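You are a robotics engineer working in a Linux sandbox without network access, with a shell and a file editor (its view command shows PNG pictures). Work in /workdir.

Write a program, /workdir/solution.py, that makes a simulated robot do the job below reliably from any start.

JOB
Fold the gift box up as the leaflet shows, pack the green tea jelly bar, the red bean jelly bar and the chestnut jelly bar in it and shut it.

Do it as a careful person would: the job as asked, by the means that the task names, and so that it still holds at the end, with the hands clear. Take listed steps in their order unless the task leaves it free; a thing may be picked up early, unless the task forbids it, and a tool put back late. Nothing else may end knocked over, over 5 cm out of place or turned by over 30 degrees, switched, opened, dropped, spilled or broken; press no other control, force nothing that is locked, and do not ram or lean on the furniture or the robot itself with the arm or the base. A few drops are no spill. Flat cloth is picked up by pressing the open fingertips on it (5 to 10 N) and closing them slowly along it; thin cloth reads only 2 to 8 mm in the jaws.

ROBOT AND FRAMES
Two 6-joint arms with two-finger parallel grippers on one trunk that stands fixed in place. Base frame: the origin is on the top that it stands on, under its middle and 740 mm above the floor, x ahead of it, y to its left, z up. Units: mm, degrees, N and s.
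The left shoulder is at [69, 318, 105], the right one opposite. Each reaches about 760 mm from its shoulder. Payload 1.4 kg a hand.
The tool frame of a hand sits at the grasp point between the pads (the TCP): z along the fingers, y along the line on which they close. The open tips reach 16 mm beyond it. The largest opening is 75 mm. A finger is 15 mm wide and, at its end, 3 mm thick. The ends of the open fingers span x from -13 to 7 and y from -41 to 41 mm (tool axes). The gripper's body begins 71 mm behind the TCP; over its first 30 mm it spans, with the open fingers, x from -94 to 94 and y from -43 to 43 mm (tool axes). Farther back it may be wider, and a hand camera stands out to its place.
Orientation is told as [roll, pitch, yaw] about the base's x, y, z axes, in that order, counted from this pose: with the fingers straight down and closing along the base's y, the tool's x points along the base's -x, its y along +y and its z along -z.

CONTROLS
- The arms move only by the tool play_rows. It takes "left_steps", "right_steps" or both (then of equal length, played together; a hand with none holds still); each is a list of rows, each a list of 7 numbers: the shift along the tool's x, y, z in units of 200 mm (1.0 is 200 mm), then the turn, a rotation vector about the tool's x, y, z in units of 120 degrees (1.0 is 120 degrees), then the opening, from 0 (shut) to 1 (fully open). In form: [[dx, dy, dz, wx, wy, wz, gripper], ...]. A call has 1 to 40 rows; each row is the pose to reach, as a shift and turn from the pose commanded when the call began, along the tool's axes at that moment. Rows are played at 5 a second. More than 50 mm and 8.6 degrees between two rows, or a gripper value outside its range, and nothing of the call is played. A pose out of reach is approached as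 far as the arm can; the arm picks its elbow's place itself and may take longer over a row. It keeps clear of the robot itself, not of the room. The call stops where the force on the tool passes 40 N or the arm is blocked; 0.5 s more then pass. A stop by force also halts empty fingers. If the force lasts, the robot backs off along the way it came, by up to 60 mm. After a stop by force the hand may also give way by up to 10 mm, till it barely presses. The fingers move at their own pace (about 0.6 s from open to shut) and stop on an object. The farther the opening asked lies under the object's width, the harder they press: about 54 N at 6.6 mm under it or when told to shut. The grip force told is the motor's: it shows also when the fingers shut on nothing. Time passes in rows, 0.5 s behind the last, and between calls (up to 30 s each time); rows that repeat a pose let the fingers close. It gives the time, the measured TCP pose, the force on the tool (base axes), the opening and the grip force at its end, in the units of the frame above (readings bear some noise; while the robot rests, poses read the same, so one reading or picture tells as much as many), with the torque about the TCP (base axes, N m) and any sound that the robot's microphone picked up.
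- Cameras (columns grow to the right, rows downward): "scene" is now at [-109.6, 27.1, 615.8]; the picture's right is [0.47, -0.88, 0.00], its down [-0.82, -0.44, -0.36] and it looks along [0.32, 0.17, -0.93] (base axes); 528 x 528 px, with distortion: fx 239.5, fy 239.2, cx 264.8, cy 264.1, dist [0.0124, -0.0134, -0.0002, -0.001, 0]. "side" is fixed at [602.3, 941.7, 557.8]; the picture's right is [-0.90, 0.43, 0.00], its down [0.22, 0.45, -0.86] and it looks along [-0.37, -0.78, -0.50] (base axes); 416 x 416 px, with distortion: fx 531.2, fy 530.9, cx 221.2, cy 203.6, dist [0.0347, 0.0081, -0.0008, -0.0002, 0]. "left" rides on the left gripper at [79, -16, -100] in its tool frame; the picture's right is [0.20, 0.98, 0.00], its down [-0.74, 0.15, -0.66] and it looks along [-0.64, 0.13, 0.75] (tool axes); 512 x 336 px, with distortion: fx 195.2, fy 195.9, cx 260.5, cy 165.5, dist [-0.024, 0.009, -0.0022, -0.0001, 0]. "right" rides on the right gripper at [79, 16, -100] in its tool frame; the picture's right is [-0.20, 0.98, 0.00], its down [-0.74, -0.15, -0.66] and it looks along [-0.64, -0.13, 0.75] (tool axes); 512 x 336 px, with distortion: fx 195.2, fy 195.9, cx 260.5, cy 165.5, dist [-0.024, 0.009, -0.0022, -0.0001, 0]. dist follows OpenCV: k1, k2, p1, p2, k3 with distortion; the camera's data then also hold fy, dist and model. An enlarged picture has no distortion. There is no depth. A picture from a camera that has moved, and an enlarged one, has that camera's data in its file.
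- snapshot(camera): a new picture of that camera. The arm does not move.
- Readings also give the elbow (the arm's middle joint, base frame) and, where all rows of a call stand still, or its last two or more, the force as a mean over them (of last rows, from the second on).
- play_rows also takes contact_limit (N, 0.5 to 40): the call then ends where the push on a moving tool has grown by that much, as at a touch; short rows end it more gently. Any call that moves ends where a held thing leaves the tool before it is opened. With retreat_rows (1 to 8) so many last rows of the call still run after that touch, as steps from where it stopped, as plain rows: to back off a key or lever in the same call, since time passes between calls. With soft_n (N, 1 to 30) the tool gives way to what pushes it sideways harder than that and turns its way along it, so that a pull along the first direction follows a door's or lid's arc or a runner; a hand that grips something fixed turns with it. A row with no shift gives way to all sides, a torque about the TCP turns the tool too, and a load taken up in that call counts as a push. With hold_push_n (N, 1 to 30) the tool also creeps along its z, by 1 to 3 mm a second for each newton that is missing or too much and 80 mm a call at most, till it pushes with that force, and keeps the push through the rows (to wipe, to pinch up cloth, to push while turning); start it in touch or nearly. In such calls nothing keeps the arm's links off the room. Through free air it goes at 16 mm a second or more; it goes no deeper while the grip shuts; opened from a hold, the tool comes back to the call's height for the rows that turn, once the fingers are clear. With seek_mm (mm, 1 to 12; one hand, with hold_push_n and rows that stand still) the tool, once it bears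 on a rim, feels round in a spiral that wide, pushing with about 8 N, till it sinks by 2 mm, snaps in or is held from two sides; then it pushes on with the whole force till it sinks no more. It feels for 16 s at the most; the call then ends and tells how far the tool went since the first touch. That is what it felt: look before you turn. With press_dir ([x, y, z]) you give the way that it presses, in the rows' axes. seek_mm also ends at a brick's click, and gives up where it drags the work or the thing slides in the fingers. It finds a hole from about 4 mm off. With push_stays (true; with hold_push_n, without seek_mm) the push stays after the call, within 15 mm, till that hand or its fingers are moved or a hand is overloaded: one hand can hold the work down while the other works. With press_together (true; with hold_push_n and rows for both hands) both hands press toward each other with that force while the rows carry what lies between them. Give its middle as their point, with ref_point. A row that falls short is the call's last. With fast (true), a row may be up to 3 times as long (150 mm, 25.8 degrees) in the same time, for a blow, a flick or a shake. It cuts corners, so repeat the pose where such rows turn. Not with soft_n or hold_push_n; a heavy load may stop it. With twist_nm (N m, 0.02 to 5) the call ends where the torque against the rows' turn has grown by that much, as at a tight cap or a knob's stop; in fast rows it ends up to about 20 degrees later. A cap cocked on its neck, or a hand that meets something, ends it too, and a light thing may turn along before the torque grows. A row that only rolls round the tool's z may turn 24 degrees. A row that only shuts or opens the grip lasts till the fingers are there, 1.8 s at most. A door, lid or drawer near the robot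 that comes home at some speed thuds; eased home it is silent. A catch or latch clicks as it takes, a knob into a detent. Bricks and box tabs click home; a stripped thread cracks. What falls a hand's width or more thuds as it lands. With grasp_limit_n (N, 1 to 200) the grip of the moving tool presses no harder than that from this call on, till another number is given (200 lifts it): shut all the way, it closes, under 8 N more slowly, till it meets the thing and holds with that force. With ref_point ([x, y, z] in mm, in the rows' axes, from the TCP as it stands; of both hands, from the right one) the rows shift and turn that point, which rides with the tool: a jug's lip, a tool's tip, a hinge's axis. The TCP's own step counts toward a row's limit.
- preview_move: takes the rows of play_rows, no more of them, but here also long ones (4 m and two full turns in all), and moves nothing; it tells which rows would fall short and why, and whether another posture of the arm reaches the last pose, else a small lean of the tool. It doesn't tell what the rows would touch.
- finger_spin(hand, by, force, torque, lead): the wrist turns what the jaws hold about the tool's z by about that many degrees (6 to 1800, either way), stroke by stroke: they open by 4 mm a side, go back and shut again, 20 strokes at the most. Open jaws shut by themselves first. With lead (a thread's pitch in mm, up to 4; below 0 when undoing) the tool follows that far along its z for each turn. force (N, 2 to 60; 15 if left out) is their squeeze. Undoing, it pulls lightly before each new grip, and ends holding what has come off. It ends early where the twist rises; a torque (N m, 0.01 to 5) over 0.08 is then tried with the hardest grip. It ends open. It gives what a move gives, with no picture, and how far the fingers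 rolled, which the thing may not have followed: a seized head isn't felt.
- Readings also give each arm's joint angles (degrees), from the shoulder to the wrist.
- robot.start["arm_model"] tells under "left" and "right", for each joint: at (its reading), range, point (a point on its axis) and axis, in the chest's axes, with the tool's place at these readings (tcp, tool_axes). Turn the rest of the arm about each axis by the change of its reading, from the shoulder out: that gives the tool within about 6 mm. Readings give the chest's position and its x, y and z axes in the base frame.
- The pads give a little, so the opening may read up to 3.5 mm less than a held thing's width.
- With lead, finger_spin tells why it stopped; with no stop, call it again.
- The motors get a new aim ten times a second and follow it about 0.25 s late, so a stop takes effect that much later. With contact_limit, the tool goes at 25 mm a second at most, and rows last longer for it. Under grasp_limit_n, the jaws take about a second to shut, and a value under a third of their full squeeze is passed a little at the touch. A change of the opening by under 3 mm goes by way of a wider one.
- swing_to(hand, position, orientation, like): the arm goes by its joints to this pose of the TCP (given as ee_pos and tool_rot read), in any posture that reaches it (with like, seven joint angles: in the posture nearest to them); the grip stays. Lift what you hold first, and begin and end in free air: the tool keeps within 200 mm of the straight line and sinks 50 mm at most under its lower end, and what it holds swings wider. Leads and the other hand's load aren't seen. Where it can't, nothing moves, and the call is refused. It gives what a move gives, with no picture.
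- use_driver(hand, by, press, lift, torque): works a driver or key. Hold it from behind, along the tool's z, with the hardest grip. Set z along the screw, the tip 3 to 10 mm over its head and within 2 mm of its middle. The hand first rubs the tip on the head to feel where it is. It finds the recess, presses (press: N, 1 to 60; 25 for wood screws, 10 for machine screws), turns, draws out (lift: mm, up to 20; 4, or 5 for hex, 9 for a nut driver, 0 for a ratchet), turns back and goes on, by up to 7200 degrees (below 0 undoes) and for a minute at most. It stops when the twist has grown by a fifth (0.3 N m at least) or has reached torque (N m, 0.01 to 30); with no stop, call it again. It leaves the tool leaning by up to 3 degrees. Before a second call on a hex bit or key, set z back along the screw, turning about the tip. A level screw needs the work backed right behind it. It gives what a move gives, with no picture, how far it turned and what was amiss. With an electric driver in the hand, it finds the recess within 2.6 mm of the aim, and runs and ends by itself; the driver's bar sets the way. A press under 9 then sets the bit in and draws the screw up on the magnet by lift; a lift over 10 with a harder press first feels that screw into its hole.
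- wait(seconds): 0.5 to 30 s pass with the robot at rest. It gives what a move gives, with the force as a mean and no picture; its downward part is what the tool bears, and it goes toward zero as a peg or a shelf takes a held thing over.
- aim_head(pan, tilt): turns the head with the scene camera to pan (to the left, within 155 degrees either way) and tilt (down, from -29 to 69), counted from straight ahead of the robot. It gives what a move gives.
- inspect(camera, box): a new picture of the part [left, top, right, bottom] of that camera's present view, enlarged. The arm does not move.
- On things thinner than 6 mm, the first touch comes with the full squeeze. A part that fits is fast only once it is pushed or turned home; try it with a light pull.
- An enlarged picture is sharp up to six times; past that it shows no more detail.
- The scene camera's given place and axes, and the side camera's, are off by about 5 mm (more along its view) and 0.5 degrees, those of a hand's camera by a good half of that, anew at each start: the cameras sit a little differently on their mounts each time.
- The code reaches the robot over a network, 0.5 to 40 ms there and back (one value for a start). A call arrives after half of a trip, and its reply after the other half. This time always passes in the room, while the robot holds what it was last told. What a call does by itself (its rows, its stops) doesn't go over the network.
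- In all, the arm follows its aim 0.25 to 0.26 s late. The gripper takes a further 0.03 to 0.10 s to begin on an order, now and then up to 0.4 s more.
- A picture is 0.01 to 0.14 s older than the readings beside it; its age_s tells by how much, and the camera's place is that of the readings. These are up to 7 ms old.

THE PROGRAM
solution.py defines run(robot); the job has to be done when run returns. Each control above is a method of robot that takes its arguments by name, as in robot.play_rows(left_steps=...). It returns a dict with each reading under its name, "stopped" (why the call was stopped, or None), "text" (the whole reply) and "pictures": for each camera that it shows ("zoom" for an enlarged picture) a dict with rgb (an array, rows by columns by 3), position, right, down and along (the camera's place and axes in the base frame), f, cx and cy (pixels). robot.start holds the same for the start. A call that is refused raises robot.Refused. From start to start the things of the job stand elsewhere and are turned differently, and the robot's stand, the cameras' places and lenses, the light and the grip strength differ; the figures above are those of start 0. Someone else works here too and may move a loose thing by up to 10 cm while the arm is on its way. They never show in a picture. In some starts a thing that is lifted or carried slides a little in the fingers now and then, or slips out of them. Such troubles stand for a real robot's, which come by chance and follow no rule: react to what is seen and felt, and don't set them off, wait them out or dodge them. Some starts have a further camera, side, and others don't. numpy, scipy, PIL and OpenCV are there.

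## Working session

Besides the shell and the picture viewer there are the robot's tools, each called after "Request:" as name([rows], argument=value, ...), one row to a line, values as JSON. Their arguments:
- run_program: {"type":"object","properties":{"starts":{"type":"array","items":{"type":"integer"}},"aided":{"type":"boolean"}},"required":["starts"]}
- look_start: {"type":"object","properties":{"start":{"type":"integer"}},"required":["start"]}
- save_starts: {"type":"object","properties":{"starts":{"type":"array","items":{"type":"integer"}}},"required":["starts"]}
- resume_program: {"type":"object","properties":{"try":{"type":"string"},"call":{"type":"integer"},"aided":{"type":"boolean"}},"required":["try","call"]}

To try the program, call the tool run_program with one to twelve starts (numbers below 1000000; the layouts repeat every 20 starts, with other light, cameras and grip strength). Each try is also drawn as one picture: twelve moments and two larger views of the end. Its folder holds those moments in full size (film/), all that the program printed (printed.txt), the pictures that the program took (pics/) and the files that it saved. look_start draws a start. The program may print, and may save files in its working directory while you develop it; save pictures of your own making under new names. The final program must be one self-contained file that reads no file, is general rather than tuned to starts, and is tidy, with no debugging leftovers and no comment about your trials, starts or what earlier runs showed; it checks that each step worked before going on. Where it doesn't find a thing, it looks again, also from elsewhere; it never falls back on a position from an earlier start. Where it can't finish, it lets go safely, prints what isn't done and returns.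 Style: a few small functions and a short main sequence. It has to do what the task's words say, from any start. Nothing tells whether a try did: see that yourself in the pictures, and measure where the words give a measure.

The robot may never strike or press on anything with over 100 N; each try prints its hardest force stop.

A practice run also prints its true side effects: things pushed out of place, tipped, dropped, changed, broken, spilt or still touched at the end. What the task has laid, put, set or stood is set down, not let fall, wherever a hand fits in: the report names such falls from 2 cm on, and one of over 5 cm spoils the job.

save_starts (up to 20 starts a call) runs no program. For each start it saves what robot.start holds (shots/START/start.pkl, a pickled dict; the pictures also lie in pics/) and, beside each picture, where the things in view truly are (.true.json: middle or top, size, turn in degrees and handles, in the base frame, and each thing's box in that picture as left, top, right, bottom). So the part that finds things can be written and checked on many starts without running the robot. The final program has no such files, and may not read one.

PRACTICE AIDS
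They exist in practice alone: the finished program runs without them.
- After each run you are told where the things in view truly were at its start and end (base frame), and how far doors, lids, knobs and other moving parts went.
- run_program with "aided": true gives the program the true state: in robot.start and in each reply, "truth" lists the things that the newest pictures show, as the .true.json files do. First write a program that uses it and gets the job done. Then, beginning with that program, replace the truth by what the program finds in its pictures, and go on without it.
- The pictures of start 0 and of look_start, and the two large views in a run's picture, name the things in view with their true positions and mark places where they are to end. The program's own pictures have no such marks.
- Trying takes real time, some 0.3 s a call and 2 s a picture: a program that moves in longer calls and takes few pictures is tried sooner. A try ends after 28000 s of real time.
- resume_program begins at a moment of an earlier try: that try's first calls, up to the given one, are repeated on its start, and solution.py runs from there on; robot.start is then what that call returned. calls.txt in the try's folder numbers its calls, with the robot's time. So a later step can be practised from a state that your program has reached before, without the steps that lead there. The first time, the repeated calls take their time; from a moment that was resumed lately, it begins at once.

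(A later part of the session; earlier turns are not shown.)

```bash
cd /workdir; ls; wc -l src/*.py; cat mk.sh; cat ed.py; cat tail.py
```

```text
__pycache__
boxm.py
cal0.pkl
chk.py
dev.py
dry.py
dry2.py
dryhook.py
dv.py
ed.py
exp1.py
fit.py
fit0.pkl
fit60.pkl
grip.py
kin.py
lib.py
mk.sh
mv.py
pics
place.py
runs
shots
sol.py
solution.py
src
start0
steps.py
t1.py
t10.py
t11.py
t12.py
t13.py
t14.py
t15.py
t16.py
t17.py
t2.py
t20.py
t21.py
t22.py
t23.py
t24.py
t25.py
t26.py
t27.py
t28.py
t29.py
t3.py
t30.py
t31.py
t32.py
t33.py
t34.py
t35.py
t36.py
t37.py
t38.py
t4.py
t40.py
t41.py
t42.py
t43.py
t44.py
t45.py
t46.py
t47.py
t48.py
t49.py
t5.py
t6.py
t7.py
t8.py
t9.py
tail.py
tmp
viz.py
  301 src/a_core.py
  281 src/b_card.py
  162 src/c_job.py
  311 src/d_walls.py
  179 src/e_bars.py
  135 src/f_lid.py
   79 src/g_run.py
 1448 total
#!/bin/sh
cd /workdir; cat src/*.py > sol.py
def sub(f,a,b,n=1):
    s=open('/workdir/src/'+f).read(); assert s.count(a)>=1,(f,a); assert n==0 or s.count(a)==n,(f,a,s.count(a)); open('/workdir/src/'+f,'w').write(s.replace(a,b))
def cut(f,a,b,new):
    s=open('/workdir/src/'+f).read(); i=s.index(a); j=s.index(b,i) if b else len(s); open('/workdir/src/'+f,'w').write(s[:i]+new+s[j:])


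import pickle as _pickle
_see_to, _look, _call = see_to, Bench.look, Rig.call
def _c(s, control, **kw):
    s.n = getattr(s, 'n', 0) + 1
    r = _call(s, control, **kw)
    if r['stopped']: print(f' !#{s.n}', r['stopped'][:70])
    return r
def _l(s, expected=(), hands=()):
    try: _look(s, expected, hands)
    except Trouble: print(f' #{s.n} look FAILED'); raise
    print(f' ({s.box.x:.0f},{s.box.y:.0f},{s.box.yaw:.0f})', *[f'{s.angles[n]:.0f}' for n in ('front', 'back', 'lid')], *[f'={s.angles[n]:.0f}' for n in expected], end='')
def see_to(b, *step):
    state = {k: v for k, v in vars(b).items() if k != 'robot'}
    state.update({k: (v.x, v.y, v.yaw) for k, v in state.items() if isinstance(v, Frame)}, ways={h: vars(w) for h, w in b.ways.items()}, arms={h: vars(a) for h, a in b.arms.items()})
    i = [s[0] for s in STEPS].index(step[0])
    _pickle.dump((i, state), open(f"st_{b.reading['clock']:.1f}.pkl", 'wb'))
    print(f'\n{i}@{b.n}', end='')
    _see_to(b, *step)
Bench.look, Rig.call = _l, _c
```

```bash
cd /workdir; cat src/a_core.py src/c_job.py
```

```text
"""Fold the gift box, pack the three jelly bars and shut the lid.

Lengths are in mm, angles in degrees, forces in N. Poses at the box are given in its own
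frame: X toward the lid, Y toward the hand that works, z up from the table.
"""
import re
from contextlib import suppress
from dataclasses import dataclass, field, replace
from itertools import product

import cv2
import numpy as np
from scipy.ndimage import gaussian_filter, gaussian_filter1d
from scipy.spatial.transform import Rotation

LEFT, RIGHT = HANDS = 'left', 'right'
SIDE = {LEFT: 1, RIGHT: -1}
OTHER = {LEFT: RIGHT, RIGHT: LEFT}
JOINTS = [0, 1, 3, 4, 5, 6]
STIFFNESS = np.array([80, 80, 80, 10, 10, 10]) * 1000.0
WRIST_STOP = 81
FINGERTIP = np.array([-3.0, 0, 16])


class Trouble(Exception):
    """A step did not work."""


# ---------------------------------------------------------------- geometry

def vec(*values):
    return np.array(values, float)


def cos_sin(angle):
    return np.cos(np.radians(angle)), np.sin(np.radians(angle))


def turn(vector):
    return Rotation.from_rotvec(np.asarray(vector, float), degrees=True).as_matrix()


def turn_of(matrix):
    return Rotation.from_matrix(matrix).as_rotvec(degrees=True)


def unit(vectors):
    return vectors / (np.linalg.norm(vectors, axis=-1, keepdims=True) + 1e-9)


def wrap(angle):
    return (angle + 180) % 360 - 180


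def ramp(at, knots):
    """A function that interpolates its arguments, one for each knot, at the given place."""
    return lambda *values: np.interp(at, knots, values)


@dataclass
class Way:
    """A waypoint: where a fingertip is, how the tool lies, the opening and the push.

    pad 0 means the point between the tips, +1 and -1 the tip of one finger.
    """
    point: np.ndarray
    axes: np.ndarray
    width: float = 0
    force: np.ndarray = field(default_factory=lambda: np.zeros(3))
    pad: float = 0

    @property
    def tip(self):
        return self.axes @ (FINGERTIP + vec(0, self.pad * self.width / 2, 0))

    def toward(self, other, share):
        def mix(a, b):
            return a + (b - a) * share
        axes = self.axes @ turn(turn_of(self.axes.T @ other.axes) * share)
        return Way(mix(self.point, other.point), axes, mix(self.width, other.width),
                   mix(self.force, other.force), mix(self.pad, other.pad))

    def moved(self, shift=(0, 0, 0)):
        """The same without its push, shifted."""
        return replace(self, point=self.point + shift, force=np.zeros(3))

    def drawn(self, distance):
        return self.moved(-distance * self.axes[:, 2])

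    def opened(self, width):
        """The same with the fingers opened about their middle."""
        middle = self.point - self.tip + self.axes @ FINGERTIP
        return Way(middle, self.axes, width)


class Frame:
    """A place on the table, in which waypoints are given mirrored for the two hands."""

    def __init__(self, x, y, yaw):
        self.x, self.y, self.yaw = x, y, yaw
        self.origin, self.axes = vec(x, y, 0), turn([0, 0, yaw])

    def along(self, hand, x, y, z):
        return self.axes @ vec(x, SIDE[hand] * y, z)

    def at(self, hand, x, y, z):
        return self.origin + self.along(hand, x, y, z)

    def way(self, hand, place, lean=(0, 0), camera=90, width=0, force=(0, 0, 0), pad=0, pitch=0):
        """lean tips the wrist toward X and Y; camera is the bearing of the tool's camera side."""
        side = SIDE[hand]
        axes = (turn([0, -pitch, 0]) @ turn([-side * lean[1], lean[0], 0])
                @ turn([0, 0, side * camera]) @ np.diag([1.0, -1, -1]))
        return Way(self.at(hand, *place), self.axes @ axes, width, self.along(hand, *force), side * pad)


# ---------------------------------------------------------------- arms

class Arm:
    """Kinematics of one arm, with the errors of its readings (joints and place) and of its camera mount."""

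    def __init__(self, start, hand):
        model, chest = start['arm_model'][hand], np.array(start['chest position'])
        self.zero = np.array(model['at'])[JOINTS]
        self.limits = np.array(model['range'])[JOINTS]
        self.joint_axes = unit(np.array(model['axis'])[JOINTS])
        self.joint_points = np.array(model['point'])[JOINTS] + chest
        self.tcp = np.array(model['tcp']) + chest
        self.tool = Rotation.from_matrix(np.array(model['tool_axes']).T).as_matrix()
        self.camera = vec(91, -16 * SIDE[hand], -128)
        self.offsets, self.shift, self.mount = np.zeros(6), np.zeros(3), np.zeros(6)

    def chain(self, joints):
        """TCP, tool axes, and the direction of and a point on each joint's axis."""
        axes, shift, lines = np.eye(3), np.zeros(3), []
        steps = turn(self.joint_axes * (joints - self.zero)[:, None])
        for axis, point, step in zip(self.joint_axes, self.joint_points, steps):
            lines.append((axes @ axis, axes @ point + shift))
            axes, shift = axes @ step, shift + axes @ (point - step @ point)
        return axes @ self.tcp + shift, axes @ self.tool, *np.array(lines).transpose(1, 0, 2)

    def forward(self, joints):
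        """TCP, tool axes and Jacobian (shift, then turn, per radian)."""
        tcp, axes, directions, points = self.chain(joints)
        return tcp, axes, np.vstack([np.cross(directions, tcp - points).T, directions.T])

    def inverse(self, tcp, axes, joints):
        for _ in range(60):
            now, now_axes, jacobian = self.forward(joints)
            error = np.r_[tcp - now, 200 * np.radians(turn_of(axes @ now_axes.T))]
            if np.linalg.norm(error) < 0.05:
                break
            jacobian[3:] *= 200
            step = np.degrees(np.linalg.solve(jacobian.T @ jacobian + 25 * np.eye(6), jacobian.T @ error))
            joints = joints + step * min(1, 20 / np.abs(step).max())
        return joints

    def posture(self, way):
        """The joint angles at a waypoint, wherever the arm is now."""
        x, y, _ = way.point - self.joint_points[0]
        return wrap(self.inverse(way.point - way.tip, way.axes, vec(-np.degrees(np.arctan2(y, x)), 10, 110, 55, 90, 0)))

    def room(self, way):
        """How far the arm at a waypoint is from its joints' limits, and its camera from its foot, upper arm and the pole."""
        joints, camera = self.posture(way), way.point + way.axes @ self.camera
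        foot, shoulder, elbow, *_ = self.chain(joints)[3]
        slack = np.r_[joints - self.limits[:, 0], self.limits[:, 1] - joints, 163 - joints[2]]
        return min(2 * slack.min(), np.linalg.norm((camera - foot)[:2]) - 100, np.hypot(camera[0] + 0.2 * camera[2], camera[1]) - 80,
                   np.linalg.norm(camera - np.linspace(shoulder, elbow, 12), axis=1).min() - 73)

    def true_joints(self, tcp, axes, joints):
        """The joint angles at which the arm truly is when it gives these readings."""
        return self.inverse(tcp + self.shift, axes, joints) + self.offsets

    def command(self, way, joints):
        """The joint angles at a waypoint, and the pose to command for the soft arm to rest there with its push.

        Where the wrist would meet its stop, the tool leans less.
        """
        for _ in range(6):
            joints = self.inverse(way.point - way.tip, way.axes, joints)
            jacobian, excess = self.forward(joints)[2], joints[3] - min(self.offsets[3], 0) - WRIST_STOP
            if excess < 0.3:
                break
            way = replace(way, axes=turn(-0.7 * excess * jacobian[3:, 3]) @ way.axes)
        torque = jacobian.T @ np.r_[way.force, np.cross(way.tip, way.force)]
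        tcp, axes, _ = self.forward(joints + np.degrees(torque / STIFFNESS) - self.offsets)
        return joints, (tcp - self.shift, axes)


class Rig:
    """Both arms, moved through waypoints."""

    def __init__(self, robot):
        self.robot, self.reading, self.clicks, self.carrying = robot, dict(robot.start), 0, False
        self.arms = {hand: Arm(robot.start, hand) for hand in HANDS}
        self.ways = {hand: Way(None, None, self.width(hand)) for hand in HANDS}
        self.commands = {}
        self.settle()

    def call(self, control, **arguments):
        try:
            reply = getattr(self.robot, control)(**arguments)
        except self.robot.Refused as refusal:
            raise Trouble(str(refusal)) from refusal
        self.reading.update(reply)
        self.clicks += sum(line.count('click') for line in reply['text'].splitlines() if 'heard' in line)
        return reply

    def width(self, hand):
        return self.reading[hand + '_gripper_width']

    def read_pose(self, hand):
        """TCP, tool axes and joint angles as they are read."""
        axes = Rotation.from_euler('xyz', self.reading[hand + '_tool_rot'], degrees=True).as_matrix()
        return (np.array(self.reading[hand + '_ee_pos']), axes @ np.diag([-1.0, 1, -1]),
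                np.array(self.reading[hand + '_joint angles'])[JOINTS])

    def joints(self, hand):
        return self.arms[hand].true_joints(*self.read_pose(hand))

    def where(self, hand):
        """The waypoint at which the hand truly is."""
        tcp, axes, _ = self.arms[hand].forward(self.joints(hand))
        return Way(tcp + axes @ FINGERTIP, axes, self.ways[hand].width)

    def settle(self):
        """Take the measured poses as the commanded ones, as the robot does after a stop."""
        for hand in HANDS:
            self.commands[hand], self.ways[hand] = self.read_pose(hand)[:2], self.where(hand)

    def leg(self, hand, start, goal, count):
        """So many rows from a row to a waypoint. A row is a waypoint, its joint angles and the pose to command."""
        rows = [start]
        for share in np.linspace(0, 1, count + 1)[1:]:
            way = start[0].toward(goal, share)
            rows.append((way, *self.arms[hand].command(way, rows[-1][1])))
        return rows

    def spread(self, paths, step):
        """Cut the paths into rows that the robot takes, in time with each other."""
        def size(one, two):
            (way, _, (tcp, axes)), (goal, _, (end, end_axes)) = one, two
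            length = np.linalg.norm(goal.point - way.point) + 2 * np.linalg.norm(goal.force - way.force)
            return max(length / step, abs(goal.width - way.width) / step,
                       np.linalg.norm(end - tcp) / 42, np.linalg.norm(turn_of(axes.T @ end_axes)) / 7.3)

        rows = {hand: [(self.ways[hand], self.joints(hand), self.commands[hand])] for hand in paths}
        for index in range(max(map(len, paths.values()))):
            count = 1
            for _ in range(4):
                legs = {hand: self.leg(hand, rows[hand][-1], path[min(index, len(path) - 1)], count)
                        for hand, path in paths.items()}
                longest = max(size(*pair) for leg in legs.values() for pair in zip(leg, leg[1:]))
                if longest < (1.15 if count > 1 else 1):
                    break
                count = int(np.ceil(count * longest))
            for hand in paths:
                rows[hand] += legs[hand][1:]
        return {hand: [(way, pose) for way, _, pose in some[1:]] for hand, some in rows.items()}

    def play(self, rows, **options):
        """Play as many of the rows as one call takes; returns how many that were and the reply."""
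        steps = {}
        for hand in rows:
            tcp, axes = self.commands[hand]
            steps[hand] = np.array([[*axes.T @ (point - tcp) / 200, *turn_of(axes.T @ tool) / 120, way.width / 75]
                                    for way, (point, tool) in rows[hand][:40]])
        far = np.any([np.linalg.norm(step[:, 3:6], axis=1) > 0.9 for step in steps.values()], axis=0)
        count = far.argmax() if far.any() else len(far)
        reply = self.call('play_rows', **{hand + '_steps': steps[hand][:count].tolist() for hand in rows}, **options)
        for hand in rows:
            self.ways[hand], self.commands[hand] = rows[hand][count - 1]
        return count, reply

    def move(self, paths, step=40, rest=0, **options):
        """Move through the waypoints of one or both hands, by so many mm a row, then rest."""
        rows = {hand: some + some[-1:] * rest for hand, some in self.spread(paths, step).items()}
        while any(rows.values()):
            count, reply = self.play(rows, **options)
            if reply['stopped'] or 'out of reach' in reply['text']:
                goals = {hand: [way for way, _ in some] for hand, some in rows.items()}
                kept = {hand: [way] for hand, way in self.ways.items() if hand not in rows}
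                self.settle()
                if 'left the tool' not in (reply['stopped'] or '') or self.carrying:
                    raise Trouble(reply['stopped'] or 'a pose was out of reach')
                row = int(re.search(r'row (\d+)', reply['stopped']).group(1))
                return self.move({**kept, **{hand: ways[row - 1:] for hand, ways in goals.items()}}, step, **options)
            rows = {hand: some[count:] for hand, some in rows.items()}

    def go(self, hand, *ways, **options):
        self.move({hand: ways}, **options)

    def swing(self, hand, goal):
        """Waypoints along which the joints turn evenly to the goal, while the height changes evenly too."""
        arm, ways = self.arms[hand], []
        heights = np.linspace(self.ways[hand].point[2], goal.point[2], 7)
        for joints, height in list(zip(np.linspace(self.joints(hand), arm.posture(goal), 7), heights))[1:]:
            tcp, axes, _ = arm.forward(joints)
            ways.append(Way(vec(*(tcp + axes @ FINGERTIP)[:2], height), axes, goal.width))
        return ways


# ---------------------------------------------------------------- the work place

TABLE = Frame(0, 0, 0)
LEVEL = np.eye(3), np.zeros(3), np.zeros(3)
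FAR_OUT = 350, 330, 105


class Bench(Rig):
    """The robot with what it knows about the box and the table."""

    def __init__(self, robot):
        super().__init__(robot)
        self.box, self.angles, self.levelling, self.packed = Frame(190, 0, 180), dict.fromkeys(PANELS, 0), LEVEL, {}
        self.edge = self.tray = self.tray_home = None
        self.call('aim_head', pan=0, tilt=69)
        self.overview = self.call('snapshot', camera='scene')['pictures']['scene']

    def way(self, hand, *place, **pose):
        return self.box.way(hand, place, **pose)

    def zoom(self, middle, half):
        """An enlarged picture from the head of the square of that half width around a point."""
        whole = View(self.overview)
        size = half * self.overview['f'] / ((middle - whole.eye) @ whole.axes[:, 2])
        spot = np.clip(whole.pixels(middle), size, vec(*whole.rgb.shape[1::-1]) - size)
        reply = self.call('inspect', camera='scene', box=[int(v) for v in (*spot - size, *spot + size)])
        return View(reply['pictures']['zoom']).correct(*self.levelling)

    def hand_picture(self, hand):
        return self.call('snapshot', camera=hand)['pictures'][hand], self.read_pose(hand)

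    def look(self, expected=(), hands=()):
        """Measure the box's place and its creases with the head and these hands, searching wider if need be.

        Creases that were worked on may have come to the expected angles, have sprung back or have stayed.
        """
        worked = [name for name in expected if not name.endswith(('rim', 'lining'))]
        guesses = [{name: angle + share * (expected[name] - angle) if name in expected else angle
                    for name, angle in self.angles.items()} for share in (1, 0.58, 0)[:3 if expected else 1]]
        sides = [hand_view(self.arms[hand], *self.hand_picture(hand), shading=1, grain=0.7) for hand in hands]
        for half, doubt, count in ((270, (5, 10, 10), 2000), (400, (18, 65, 65), 30000)):
            views = self.zoom(self.box.origin + vec(0, 0, 30), half), *sides
            fits = max((fit_card(views, self.box, angles, worked, doubt, count) for angles in guesses),
                       key=lambda fits: sum(fit.full_score() for fit in fits))
            if np.mean([fit.quality for fit in fits]) > 0.6:
                self.box, self.angles = fits[0].found_frame(), fits[0].angles(fits[0].state)
                return
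        raise Trouble('the box is not to be seen')

    def aside(self, *hands):
        """Take free hands up and out to their own sides: straight, or else by turning the joints."""
        goals = {hand: TABLE.way(hand, (295, max(245, 200 + SIDE[hand] * self.box.y), 98), (0, 24), 160) for hand in hands}
        try:
            self.move({hand: [(way := self.ways[hand]).moved((0, 0, max(0, 85 - way.point[2]))), goal.opened(way.width), goal]
                       for hand, goal in goals.items()}, rest=1)
        except Trouble:
            self.move({hand: self.swing(hand, goal) for hand, goal in goals.items()}, rest=1)


def clear_view(bench):
    with suppress(Trouble):
        bench.move({hand: [TABLE.way(hand, FAR_OUT, camera=180)] for hand in HANDS})


def find_card(bench):
    """Find the flat card and the table's front edge, and level the head camera's view on the card."""
    clear_view(bench)
    bench.levelling = LEVEL
    for half in (430, 520):
        view = bench.zoom(bench.box.origin, half)
        fit = CardFit(view, bench.box, {}, bench.box.origin, (0.01, 0.01, 24, 60, 150, 0.01))
        rough = search_pose([fit], 60000).found_frame()
        fit = CardFit(bench.zoom(rough.at(LEFT, 50, 0, 0), 270), rough, {}, rough.origin, (0.7, 0.7, 3, 8, 8, 7))
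        if refine([search_pose([fit], 2000)]).quality > 0.6:
            break
    else:
        raise Trouble('the flat card is not to be seen')
    bench.box = fit.found_frame()
    middle = rough.origin + fit.state[3:6]
    bench.levelling = bench.box.axes @ (turn(fit.state[:3]) @ rough.axes).T, middle, bench.box.origin - middle
    xs, ys = np.meshgrid(np.arange(200.0, 480), np.arange(-200.0, 200, 5))
    bright = sample(view.tone, view.correct(*bench.levelling).pixels(np.dstack([xs, ys, 0 * xs])))[..., 1]
    bench.edge = np.median(xs[0, gaussian_filter1d(bright, 2, axis=1, order=1).argmin(axis=1)])


def find_tray(bench, *places):
    """Find the tray by its red rim, in a picture for each place of the left hand, whose arm may hide a part of it."""
    xs, ys = np.meshgrid(np.arange(-260, bench.edge, 2), np.arange(-400.0, 680, 2))
    redness, matches = np.zeros(xs.shape), []
    for place in places:
        bench.go(LEFT, *bench.swing(LEFT, TABLE.way(LEFT, place, camera=180)))
        view = bench.zoom(vec(130, 250, 0), 520)
        pixels = view.pixels(np.dstack([xs, ys, 0 * xs + 8]))
        red, green, blue = cv2.split(np.log(sample(view.rgb, pixels).astype(np.float32) + 8))
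        redness = np.maximum(redness, np.minimum(red - 2 * green + blue, 1) * view.inside(pixels))
    for yaw in np.arange(-90, 90, 1.5):
        local = np.dstack(np.meshgrid(*[np.arange(-154, 155, 2)] * 2)) @ turn([0, 0, yaw])[:2, :2]
        out = (np.abs(local) - (114, 65)).max(axis=-1)
        rim = np.exp(-(out / 3) ** 2) - np.exp(-((out - 8) / 3) ** 2)
        _, score, _, (column, row) = cv2.minMaxLoc(cv2.filter2D(redness, -1, rim, borderType=cv2.BORDER_CONSTANT))
        matches.append((score, xs[row, column], ys[row, column], yaw))
    score, *place = max(matches)
    if score < 150:
        raise Trouble('the tray is not to be seen')
    bench.tray = Frame(*place)


def hand_view(arm, picture, pose, shading=0, grain=1):
    """A picture from a hand's camera, with the camera put where it truly is."""
    view, (tcp, axes, _), (true_tcp, true_axes, _) = View(picture, shading, grain), pose, arm.forward(arm.true_joints(*pose))
    view.correct(turn(axes @ arm.mount[:3]), view.eye, axes @ arm.mount[3:])
    return view.correct(true_axes @ axes.T, tcp, true_tcp - tcp)


def error_effect(arm, pose, eye):
    """The true TCP, and how the arm's 15 errors turn and shift its camera about it."""
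    tcp, axes, jacobian = arm.forward(arm.true_joints(*pose))
    effect = np.zeros((6, 15))
    effect[:3, :6], effect[3:, :6], effect[3:, 6:9] = jacobian[3:], np.radians(jacobian[:3]), np.eye(3)
    effect[:3, 9:12], effect[3:, 9:12], effect[3:, 12:] = axes, np.radians(np.cross(axes.T, tcp - eye)).T, axes
    return tcp, effect


def fit_errors(arm, card, sights):
    """Give the arm the errors that best explain where the card shows; returns how many pictures agree."""
    errors, prior = np.zeros(15), np.diag(vec(*[0.8] * 3, *[4] * 3, *[18] * 3, *[0.4] * 3, *[3.5] * 3) ** -2)
    arm.offsets, arm.shift, arm.mount = np.split(errors, [6, 9])
    for turn_doubt, shift_doubt, count in ((5, 14, 5000), (2.5, 7, 1500), (1, 3, 500)):
        terms, doubt = [], np.repeat([turn_doubt, shift_doubt], 3)
        for picture, pose in sights:
            view = hand_view(arm, picture, pose)
            tcp, effect = error_effect(arm, pose, view.eye)
            fit = refine([search_pose([CardFit(view, card, {}, tcp, doubt)], count)])
            seen = np.linalg.inv(fit.information - np.diag(0.99 / doubt ** 2))
            weight = np.linalg.inv(seen + np.diag(vec(0.2, 0.2, 0.2, 0.7, 0.7, 0.7) ** 2))
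            if fit.quality > 0.55:
                terms.append((effect, effect @ errors - seen @ fit.information @ fit.state, weight))
        trust = np.ones(len(terms))
        for _ in range(8 if terms else 0):
            errors = np.linalg.solve(prior + sum(t * e.T @ w @ e for t, (e, _, w) in zip(trust, terms)),
                                     sum(t * e.T @ w @ x for t, (e, x, w) in zip(trust, terms)))
            trust = 1 / (1 + vec(*[(x - e @ errors) @ w @ (x - e @ errors) for e, x, w in terms]) / 15)
        arm.offsets, arm.shift, arm.mount = np.split(errors, [6, 9])
    return (trust > 0.35).sum()


def calibrate(bench, hand):
    """Look at the flat card from several poses and work out the arm's errors."""
    over, sights = Frame(230, np.clip(0.6 * bench.box.y, -55, 55), 0), []
    for *place, lean, camera in ((10, 100, 80, (10, 45), 180), (-20, 40, 80, (10, 25), 180),
                                 (0, 70, 120, (-30, 45), 180), (10, -20, 80, (-35, 0), 140),
                                 (60, -20, 120, (-35, 45), 35), (10, 80, 85, (-30, 25), 35),
                                 (10, 40, 80, (10, 0), 35), (10, 80, 90, (0, 20), 100)):
        bench.go(hand, over.way(hand, place, lean, camera), rest=2)
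        sights.append(bench.hand_picture(hand))
    bench.aside(hand)
    agreeing = fit_errors(bench.arms[hand], bench.box, sights)
    bench.ways[hand] = bench.where(hand)
    if agreeing < 4:
        raise Trouble(f'the {hand} camera does not see the card where the head does')
```

```bash
cd /workdir; cat src/d_walls.py
```

```text
# ---------------------------------------------------------------- holding and moving the box

def press_on(bench, hand, way, push):
    """Set the closed fingers down at a waypoint on the card and press."""
    bench.go(hand, way.drawn(85), way.drawn(10))
    bench.go(hand, way, replace(way, force=vec(0, 0, -push)), step=8, rest=1)


def lift_off(bench, hand):
    way = bench.ways[hand]
    bench.go(hand, way.moved(), way.moved((0, 0, 8)), step=8)
    bench.go(hand, way.drawn(85))


def let_go(bench, hand, width=30):
    way = bench.ways[hand]
    bench.go(hand, way.opened(way.width), way.opened(width), step=15, rest=1, grasp_limit_n=200)
    bench.go(hand, way.opened(width).drawn(75))


def open_hand(bench, hand):
    """After a mishap: let go, and come up from the work as far as that goes."""
    bench.carrying = False
    with suppress(Trouble):
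        way = bench.where(hand).opened(max(40, bench.width(hand)))
        bench.go(hand, way, step=15, rest=1, grasp_limit_n=200)
        bench.go(hand, way.drawn(np.clip(130 - way.point[2], 20, 85)))


def pinch_front(bench, hand, place, **pose):
    """Take the front wall between the fingers, from above."""
    way = bench.way(hand, -57, *place, width=40, **pose)
    bench.go(hand, way.drawn(70), way)
    bench.go(hand, way.opened(0), rest=2)
    return way.opened(0)


def slide(bench, hand, start, goal):
    """Take what the hand has hold of along the table, from one place to the other."""
    way = bench.ways[hand].moved()
    angle, ways = wrap(goal.yaw - start.yaw), [way]
    for share in np.linspace(0, 1, int(abs(angle) / 7) + 2)[1:]:
        change, middle = turn([0, 0, angle * share]), start.origin + (goal.origin - start.origin) * share
        ways.append(Way(middle + change @ (way.point - start.origin), change @ way.axes))
    bench.go(hand, *ways, step=25, rest=1)
    return goal


def hold(bench, hand, goal):
    """Pinch the front wall, bring the box to the goal, and keep it pressed on the table."""
    pinch_front(bench, hand, (60, 22), lean=(0, 27))
    if np.linalg.norm(goal.origin - bench.box.origin) + abs(wrap(goal.yaw - bench.box.yaw)) > 8:
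        bench.box = slide(bench, hand, bench.box, goal)
    bench.go(hand, replace(bench.ways[hand], force=vec(0, 0, -14)), step=10, rest=1)


def set_box(bench, goal):
    bench.aside(LEFT)
    hold(bench, LEFT, goal)
    let_go(bench, LEFT)
    bench.aside(*HANDS)


def work_place(bench, work, hand=LEFT):
    """Where the box stands for a kind of work by that hand: its lid toward the table's edge, its middle a gap from it.

    On a narrow table it stands farther out, or turned, to keep the hands off the arms' feet.
    """
    wide, narrow = {'back': ((100, 0, 0), (100, 0, 0)), 'sides': ((70, 0, 0), (48, 0, -9)), 'bars': ((70, 0, 0), (48, -86, 0)),
                    'wings': ((76, 0, 0), (48, -25, 8)), 'lid': ((82, -40, 0), (83, -22, 13))}[work]
    gap, y, yaw = wide if bench.edge > 315 else narrow
    return Frame(bench.edge - gap, y, SIDE[hand] * yaw)


def tray_in_the_way(bench):
    return abs(bench.tray.y) < 300


def move_tray(bench, x=None):
    """If the tray stands between the arms, pinch its rim and slide it to that x, or else back to its own place."""
    if not tray_in_the_way(bench):
        return
    goal = Frame(x or bench.tray_home.x, bench.tray_home.y, bench.tray_home.yaw)
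    find_tray(bench, FAR_OUT)
    way = bench.tray.way(LEFT, (98, -68, 6), lean=(0, 5), camera=180, width=28)
    ahead = way.moved((230 - way.point[0], 0, 75))
    bench.go(LEFT, *bench.swing(LEFT, ahead), way.drawn(75))
    bench.go(LEFT, way, step=15, rest=1)
    bench.go(LEFT, way.opened(0), rest=2)
    slide(bench, LEFT, bench.tray, goal)
    let_go(bench, LEFT, 28)
    bench.go(LEFT, ahead)
    find_tray(bench, FAR_OUT)
    if np.linalg.norm(goal.origin - bench.tray.origin) > 18:
        raise Trouble('the tray does not follow the hand')


def fetch_tray(bench):
    """Set the box to one side, and bring a tray that was pushed back within the hand's reach."""
    if tray_in_the_way(bench):
        set_box(bench, work_place(bench, 'bars'))
        move_tray(bench, bench.edge - 90)


# ---------------------------------------------------------------- front wall and back wall

def front_way(bench, hand, angle, push=1):
    """The finger's straight side bears on the front wall's edge, later its tip on the wall's face."""
    (c, s), at = cos_sin(angle), ramp(angle, (0, 20, 45, 72, 110, 150))
    lean = at(18, 18, 18, 18, 16, 12)
    lean_c, lean_s = cos_sin(lean)
    x, z = (51.5 * c - 14 * lean_s, 51.5 * s - 14 * lean_c) if angle < 72 else np.multiply(at(0, 0, 0, 38, 41, 43), (c, s))
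    along, across = push * at(7, 5, 1, 0, 0, 0), push * at(3.5, 4, 4, 4, 4, 4.5)
    ahead = Frame(bench.box.x, bench.box.y, bench.box.yaw + 180)
    return ahead.way(hand, (56 + x + s + 7 * lean_c, 30, 1 + z - c - 7 * lean_s), (lean, 25), 180,
                     force=(-along * c - across * s, 0, across * c - along * s))


def floor_way(bench, hand):
    return Frame(bench.box.x, bench.box.y, bench.box.yaw + 180).way(hand, (-8, 42, 2), lean=(-12, 25), camera=70)


def drag_to_edge(bench, lifter):
    """With a finger on the box's floor, drag the card till its front wall hangs over the table's edge."""
    for _ in range(5):
        pull = vec(bench.edge + 30 - front_way(bench, lifter, 0).point[0], np.clip(bench.box.y, -50, 50) - bench.box.y, 0)
        if abs(pull[0]) < 7 and abs(pull[1]) < 30:
            return
        hand = max(OTHER[lifter], lifter, key=lambda hand: min(bench.arms[hand].room(floor_way(bench, hand)), 8))
        way = floor_way(bench, hand)
        press_on(bench, hand, way, 8)
        pulling = replace(way, force=vec(0, 0, -8) + 3.5 * unit(pull))
        bench.go(hand, pulling, replace(pulling, point=way.point + 1.12 * pull), step=12)
        bench.go(hand, replace(bench.ways[hand], force=vec(0, 0, -6)))
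        lift_off(bench, hand)
        bench.aside(hand)
        bench.box = Frame(bench.box.x + pull[0], bench.box.y + pull[1], bench.box.yaw)
        bench.look()
    raise Trouble('the card does not follow the finger')


def fold_front_wall(bench):
    holder = LEFT if wrap(bench.box.yaw - 180) < 0 else RIGHT
    hand = OTHER[holder]
    drag_to_edge(bench, hand)
    press_on(bench, holder, floor_way(bench, holder), 24)
    angles = [a for a in (0, 8, 16, 25, 35, 45, 58, 72) if a > bench.angles['front'] - 18]
    near = front_way(bench, hand, angles[0], push=0)
    out = near.moved(bench.box.along(hand, -14, 0, 0))
    bench.go(hand, replace(out.moved((0, 0, 45)), axes=front_way(bench, hand, 150).axes), out)
    bench.go(hand, near, *[front_way(bench, hand, a) for a in angles], step=8)
    bench.go(hand, *[front_way(bench, hand, a) for a in (85, 100, 115, 130, 140, 149)], step=10, rest=1)
    bench.call('wait', seconds=14)
    bench.go(hand, *[front_way(bench, hand, a, push=0) for a in (140, 120, 100, 80)],
             front_way(bench, hand, 80, push=0).moved(bench.box.along(hand, -12, 0, 10)), step=15)
    lift_off(bench, holder)


def turn_round(bench):
    """Turn the card by its front wall, in two grips, till the lid hangs over the table's edge."""
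    goal = work_place(bench, 'back')
    for _ in range(5):
        yaw = wrap(bench.box.yaw)
        if abs(yaw) < 8 and np.linalg.norm(goal.origin - bench.box.origin) < 15:
            return
        camera, yaw = (90, 0) if -95 < yaw < 45 else (-90, -68)
        pinch_front(bench, LEFT, (-35, 22), camera=camera)
        bench.box = slide(bench, LEFT, bench.box, Frame(max(goal.x, 230), 0, yaw) if yaw else goal)
        let_go(bench, LEFT)
        if yaw:
            bench.go(LEFT, *[bench.way(LEFT, -57, -35, 92, camera=c, width=30) for c in (-150, -210)])
        bench.aside(LEFT)
        bench.look()
    raise Trouble('the card does not turn')


def lid_way(bench, hand, angle, push):
    """The finger lies behind the lid, and comes down onto the back wall as the fold deepens."""
    (c, s), at = cos_sin(angle), ramp(angle, (-9, 0, 30, 60, 90, 115, 135, 150))
    reach = at(168, 168, 168, 150, 105, 65, 43, 43)
    return bench.way(hand, 56 + reach * c + 2 * s, at(68, 68, 66, 62, 58, 50, 40, 40), reach * s - 2 * c,
                     lean=(at(0, 0, 5, 15, 28, 24, 15, 10), at(60, 60, 62, 60, 45, 30, 22, 20)), camera=180,
                     force=(-push * s, 0, push * c))


def fold_back_wall(bench, hand=RIGHT):
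    holder = OTHER[hand]
    press_on(bench, holder, bench.way(holder, 0, 170, 1, lean=(-3, 27), camera=197), 24)
    under = lid_way(bench, hand, -9, 0)
    bench.go(hand, under.moved(bench.box.along(hand, 0, 110, 110)), under.moved(bench.box.along(hand, 0, 60, 0)))
    bench.go(hand, under, *[lid_way(bench, hand, a, push) for a, push in (
        (0, 1), (15, 1.2), (30, 1.2), (45, 1.2), (60, 1.2), (75, 1.4), (90, 1.6), (103, 2), (115, 2.6), (125, 3.2), (135, 4))], step=22)
    bench.go(hand, lid_way(bench, hand, 143, 5), lid_way(bench, hand, 149, 6), step=8, rest=1)
    bench.call('wait', seconds=14)
    bench.go(hand, *[lid_way(bench, hand, a, 0) for a in (135, 115, 100, 90)],
             lid_way(bench, hand, 75, 0).moved(bench.box.along(hand, 15, 0, 0)),
             bench.way(hand, 50, 185, 90, lean=(15, 40), camera=180), step=30)
    lift_off(bench, holder)


# ---------------------------------------------------------------- ears and side walls

def ear_way(bench, hand, end, angle, push=1.3):
    """The fingertip low on the far end of an ear; end is 1 for the back ear and -1 for the front one."""
    (c, s), at = cos_sin(angle), ramp(angle, (-25, 40, 95))
    lean, camera = ((-6, at(48, 52, 57)), 182) if end > 0 else ((at(-11, -11, -13), at(35, 45, 54)), at(200, 185, 180))
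    return bench.way(hand, end * (58 - 42 * s + 5 * c), 93 + 42 * c + 5 * s, 14, lean=lean, camera=camera,
                     force=(-end * push * c, -push * s, 0))


def fold_ears(bench, hand):
    """Sweep each ear of this side round, then push both on into the box with the open fingers."""
    def both(y, width, z=16, push=0):
        at = ramp(y, (60, 130))
        return bench.way(hand, 0, y, z, lean=(at(-2, -10), at(22, 35)), width=width, force=(0, -push, 0))

    def off(way, *shift):
        return way.moved(bench.box.along(hand, *shift))

    hold(bench, OTHER[hand], work_place(bench, 'sides', hand))
    front, back = ear_way(bench, hand, -1, -28, 0), ear_way(bench, hand, 1, -28, 0)
    bench.go(hand, off(front, -32, 0, 80), off(front, -32, 0, 0), front)
    bench.go(hand, *[ear_way(bench, hand, -1, a) for a in (-10, 10, 30, 50, 70, 85, 95)], step=20)
    bench.go(hand, off(bench.ways[hand], 8, 65, 15), off(back, 20, 45, 10), off(back, 16, 3, 0), back)
    bench.go(hand, *[ear_way(bench, hand, 1, a) for a in (-10, 10, 30, 50, 70, 85, 98)], step=20)
    bench.go(hand, off(bench.ways[hand], 0, 70, 25), both(150, 72, z=70))
    bench.go(hand, both(142, 72), both(120, 70), both(108, 48, push=1.5), both(90, 42, push=2), step=15)
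    bench.go(hand, both(74, 48, push=1.5), both(64, 60, push=1), step=10, rest=1)
    bench.call('wait', seconds=10)
    bench.go(hand, both(64, 44), both(70, 30, z=68), step=25)
    let_go(bench, OTHER[hand])


def right_back_wall(bench, hand):
    """Push the back wall upright again by its lid."""
    bench.go(hand, bench.way(hand, 110, 175, 110, lean=(4, 58), camera=180), lid_way(bench, hand, 55, 0))
    bench.go(hand, *[lid_way(bench, hand, a, 1.2) for a in (65, 80, 90, 98)], step=20, rest=2)
    bench.go(hand, lid_way(bench, hand, 75, 0), bench.way(hand, 80, 180, 100, lean=(5, 52), camera=180))
    bench.angles['back'] = 88


def raise_way(bench, hand, angle):
    """The inner finger under the side flap."""
    (c, s), at = cos_sin(angle), ramp(angle, (1, 15, 30, 50, 75, 100))
    reach = at(96, 92, 89, 88, 88, 88)
    return bench.way(hand, at(0, 0, 0, 0, -5, -10), 96 + reach * c, 1 + reach * s,
                     lean=(at(0, 0, 0, -5, -20, -24), at(54, 54, 50, 42, 36, 34)), camera=180,
                     force=(0, -1.3 * max(s, 0.4), 1.3 * c), pad=-1)


def roll_way(bench, hand, angle):
    """The inner finger rolls the lining over the rim while the outer one backs the side wall."""
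    (c, s), at = cos_sin(angle), ramp(angle, (20, 45, 90, 120, 150, 180))
    reach = at(35, 36, 38, 40, 41, 41)
    return bench.way(hand, -10, 93 - reach * s + at(5, 4, 1, -1, -2, -3), 52 + reach * c + at(1, 2, 3, 1, 0, 0),
                     lean=(-24, at(35, 32, 22, 12, 5, 2)), camera=180, width=at(30, 52, 54, 44, 28, 7),
                     force=(0, at(-2.8, -2.2, 0, 0, 0, 0), at(-1, -2.2, -3, -1.5, 0, 0)), pad=-1)


def raise_side_flap(bench, hand):
    """The holding hand tips the box so that a finger gets under the flap and can raise it."""
    holder = OTHER[hand]
    held, pivot = bench.ways[holder], bench.box.at(holder, 0, 95.5, 0)
    tip = turn(bench.box.axes[:, 0] * -SIDE[holder] * 9)

    def under(y, z):
        return bench.way(hand, 0, y, z, lean=(0, 54), camera=180, pad=-1)

    bench.move({hand: [under(235, 60), under(228, 7)],
                holder: [held.moved(), Way(pivot + tip @ (held.point - pivot), tip @ held.axes)]}, rest=1)
    bench.go(hand, under(188, 7), step=20)
    bench.move({hand: [under(186, 12), raise_way(bench, hand, 15)], holder: [held.moved(), held]}, step=10, rest=1)
    bench.go(hand, *[raise_way(bench, hand, a) for a in (30, 45, 60, 75, 88, 100)], step=15, rest=1)
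    bench.go(hand, *[roll_way(bench, hand, a) for a in (35, 50, 70, 90)], step=12)


def raise_rolled_flap(bench, hand):
    """Bring the open fingers over a flap that has sprung back, and push it upright with the outer one."""
    way = roll_way(bench, hand, 90)
    bench.go(hand, *[way.moved(bench.box.along(hand, 0, 42, z)) for z in (50, 20)])
    bench.go(hand, way.moved(bench.box.along(hand, 0, 38, 6)), way.moved(bench.box.along(hand, 0, 15, 8)), way, step=12)


def lock_lining(bench, hand):
    """Pinch the lining to the wall, then let the eased fingers slide down on it till its tabs click into the floor."""
    def grip(z, width=0, push=0):
        return bench.way(hand, -10, 93, z, lean=(-24, 1), camera=180, width=width, force=(0, 0, -push))

    clicks = bench.clicks
    for squeeze in (4, 6, 9):
        bench.go(hand, grip(17), step=8, rest=3, grasp_limit_n=200)
        bench.go(hand, grip(17), rest=3, grasp_limit_n=squeeze)
        bench.go(hand, grip(14, push=6 + squeeze), grip(10, push=10 + squeeze), step=8, rest=2)
        bench.go(hand, grip(12, 9), grip(17, 9), step=8, rest=1, grasp_limit_n=200)
        if bench.clicks >= clicks + 2:
            return
    raise Trouble('the tabs do not click')


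def fold_side_wall(bench, hand):
    hold(bench, OTHER[hand], work_place(bench, 'sides', hand))
    if bench.angles['back'] < 84:
        right_back_wall(bench, hand)
    (raise_side_flap if bench.angles[f'{hand} side'] < 25 else raise_rolled_flap)(bench, hand)
    bench.go(hand, *[roll_way(bench, hand, a) for a in (105, 120, 135, 150, 165)], step=12, rest=1)
    bench.go(hand, roll_way(bench, hand, 180), step=8)
    lock_lining(bench, hand)
    let_go(bench, hand)
    let_go(bench, OTHER[hand])
```

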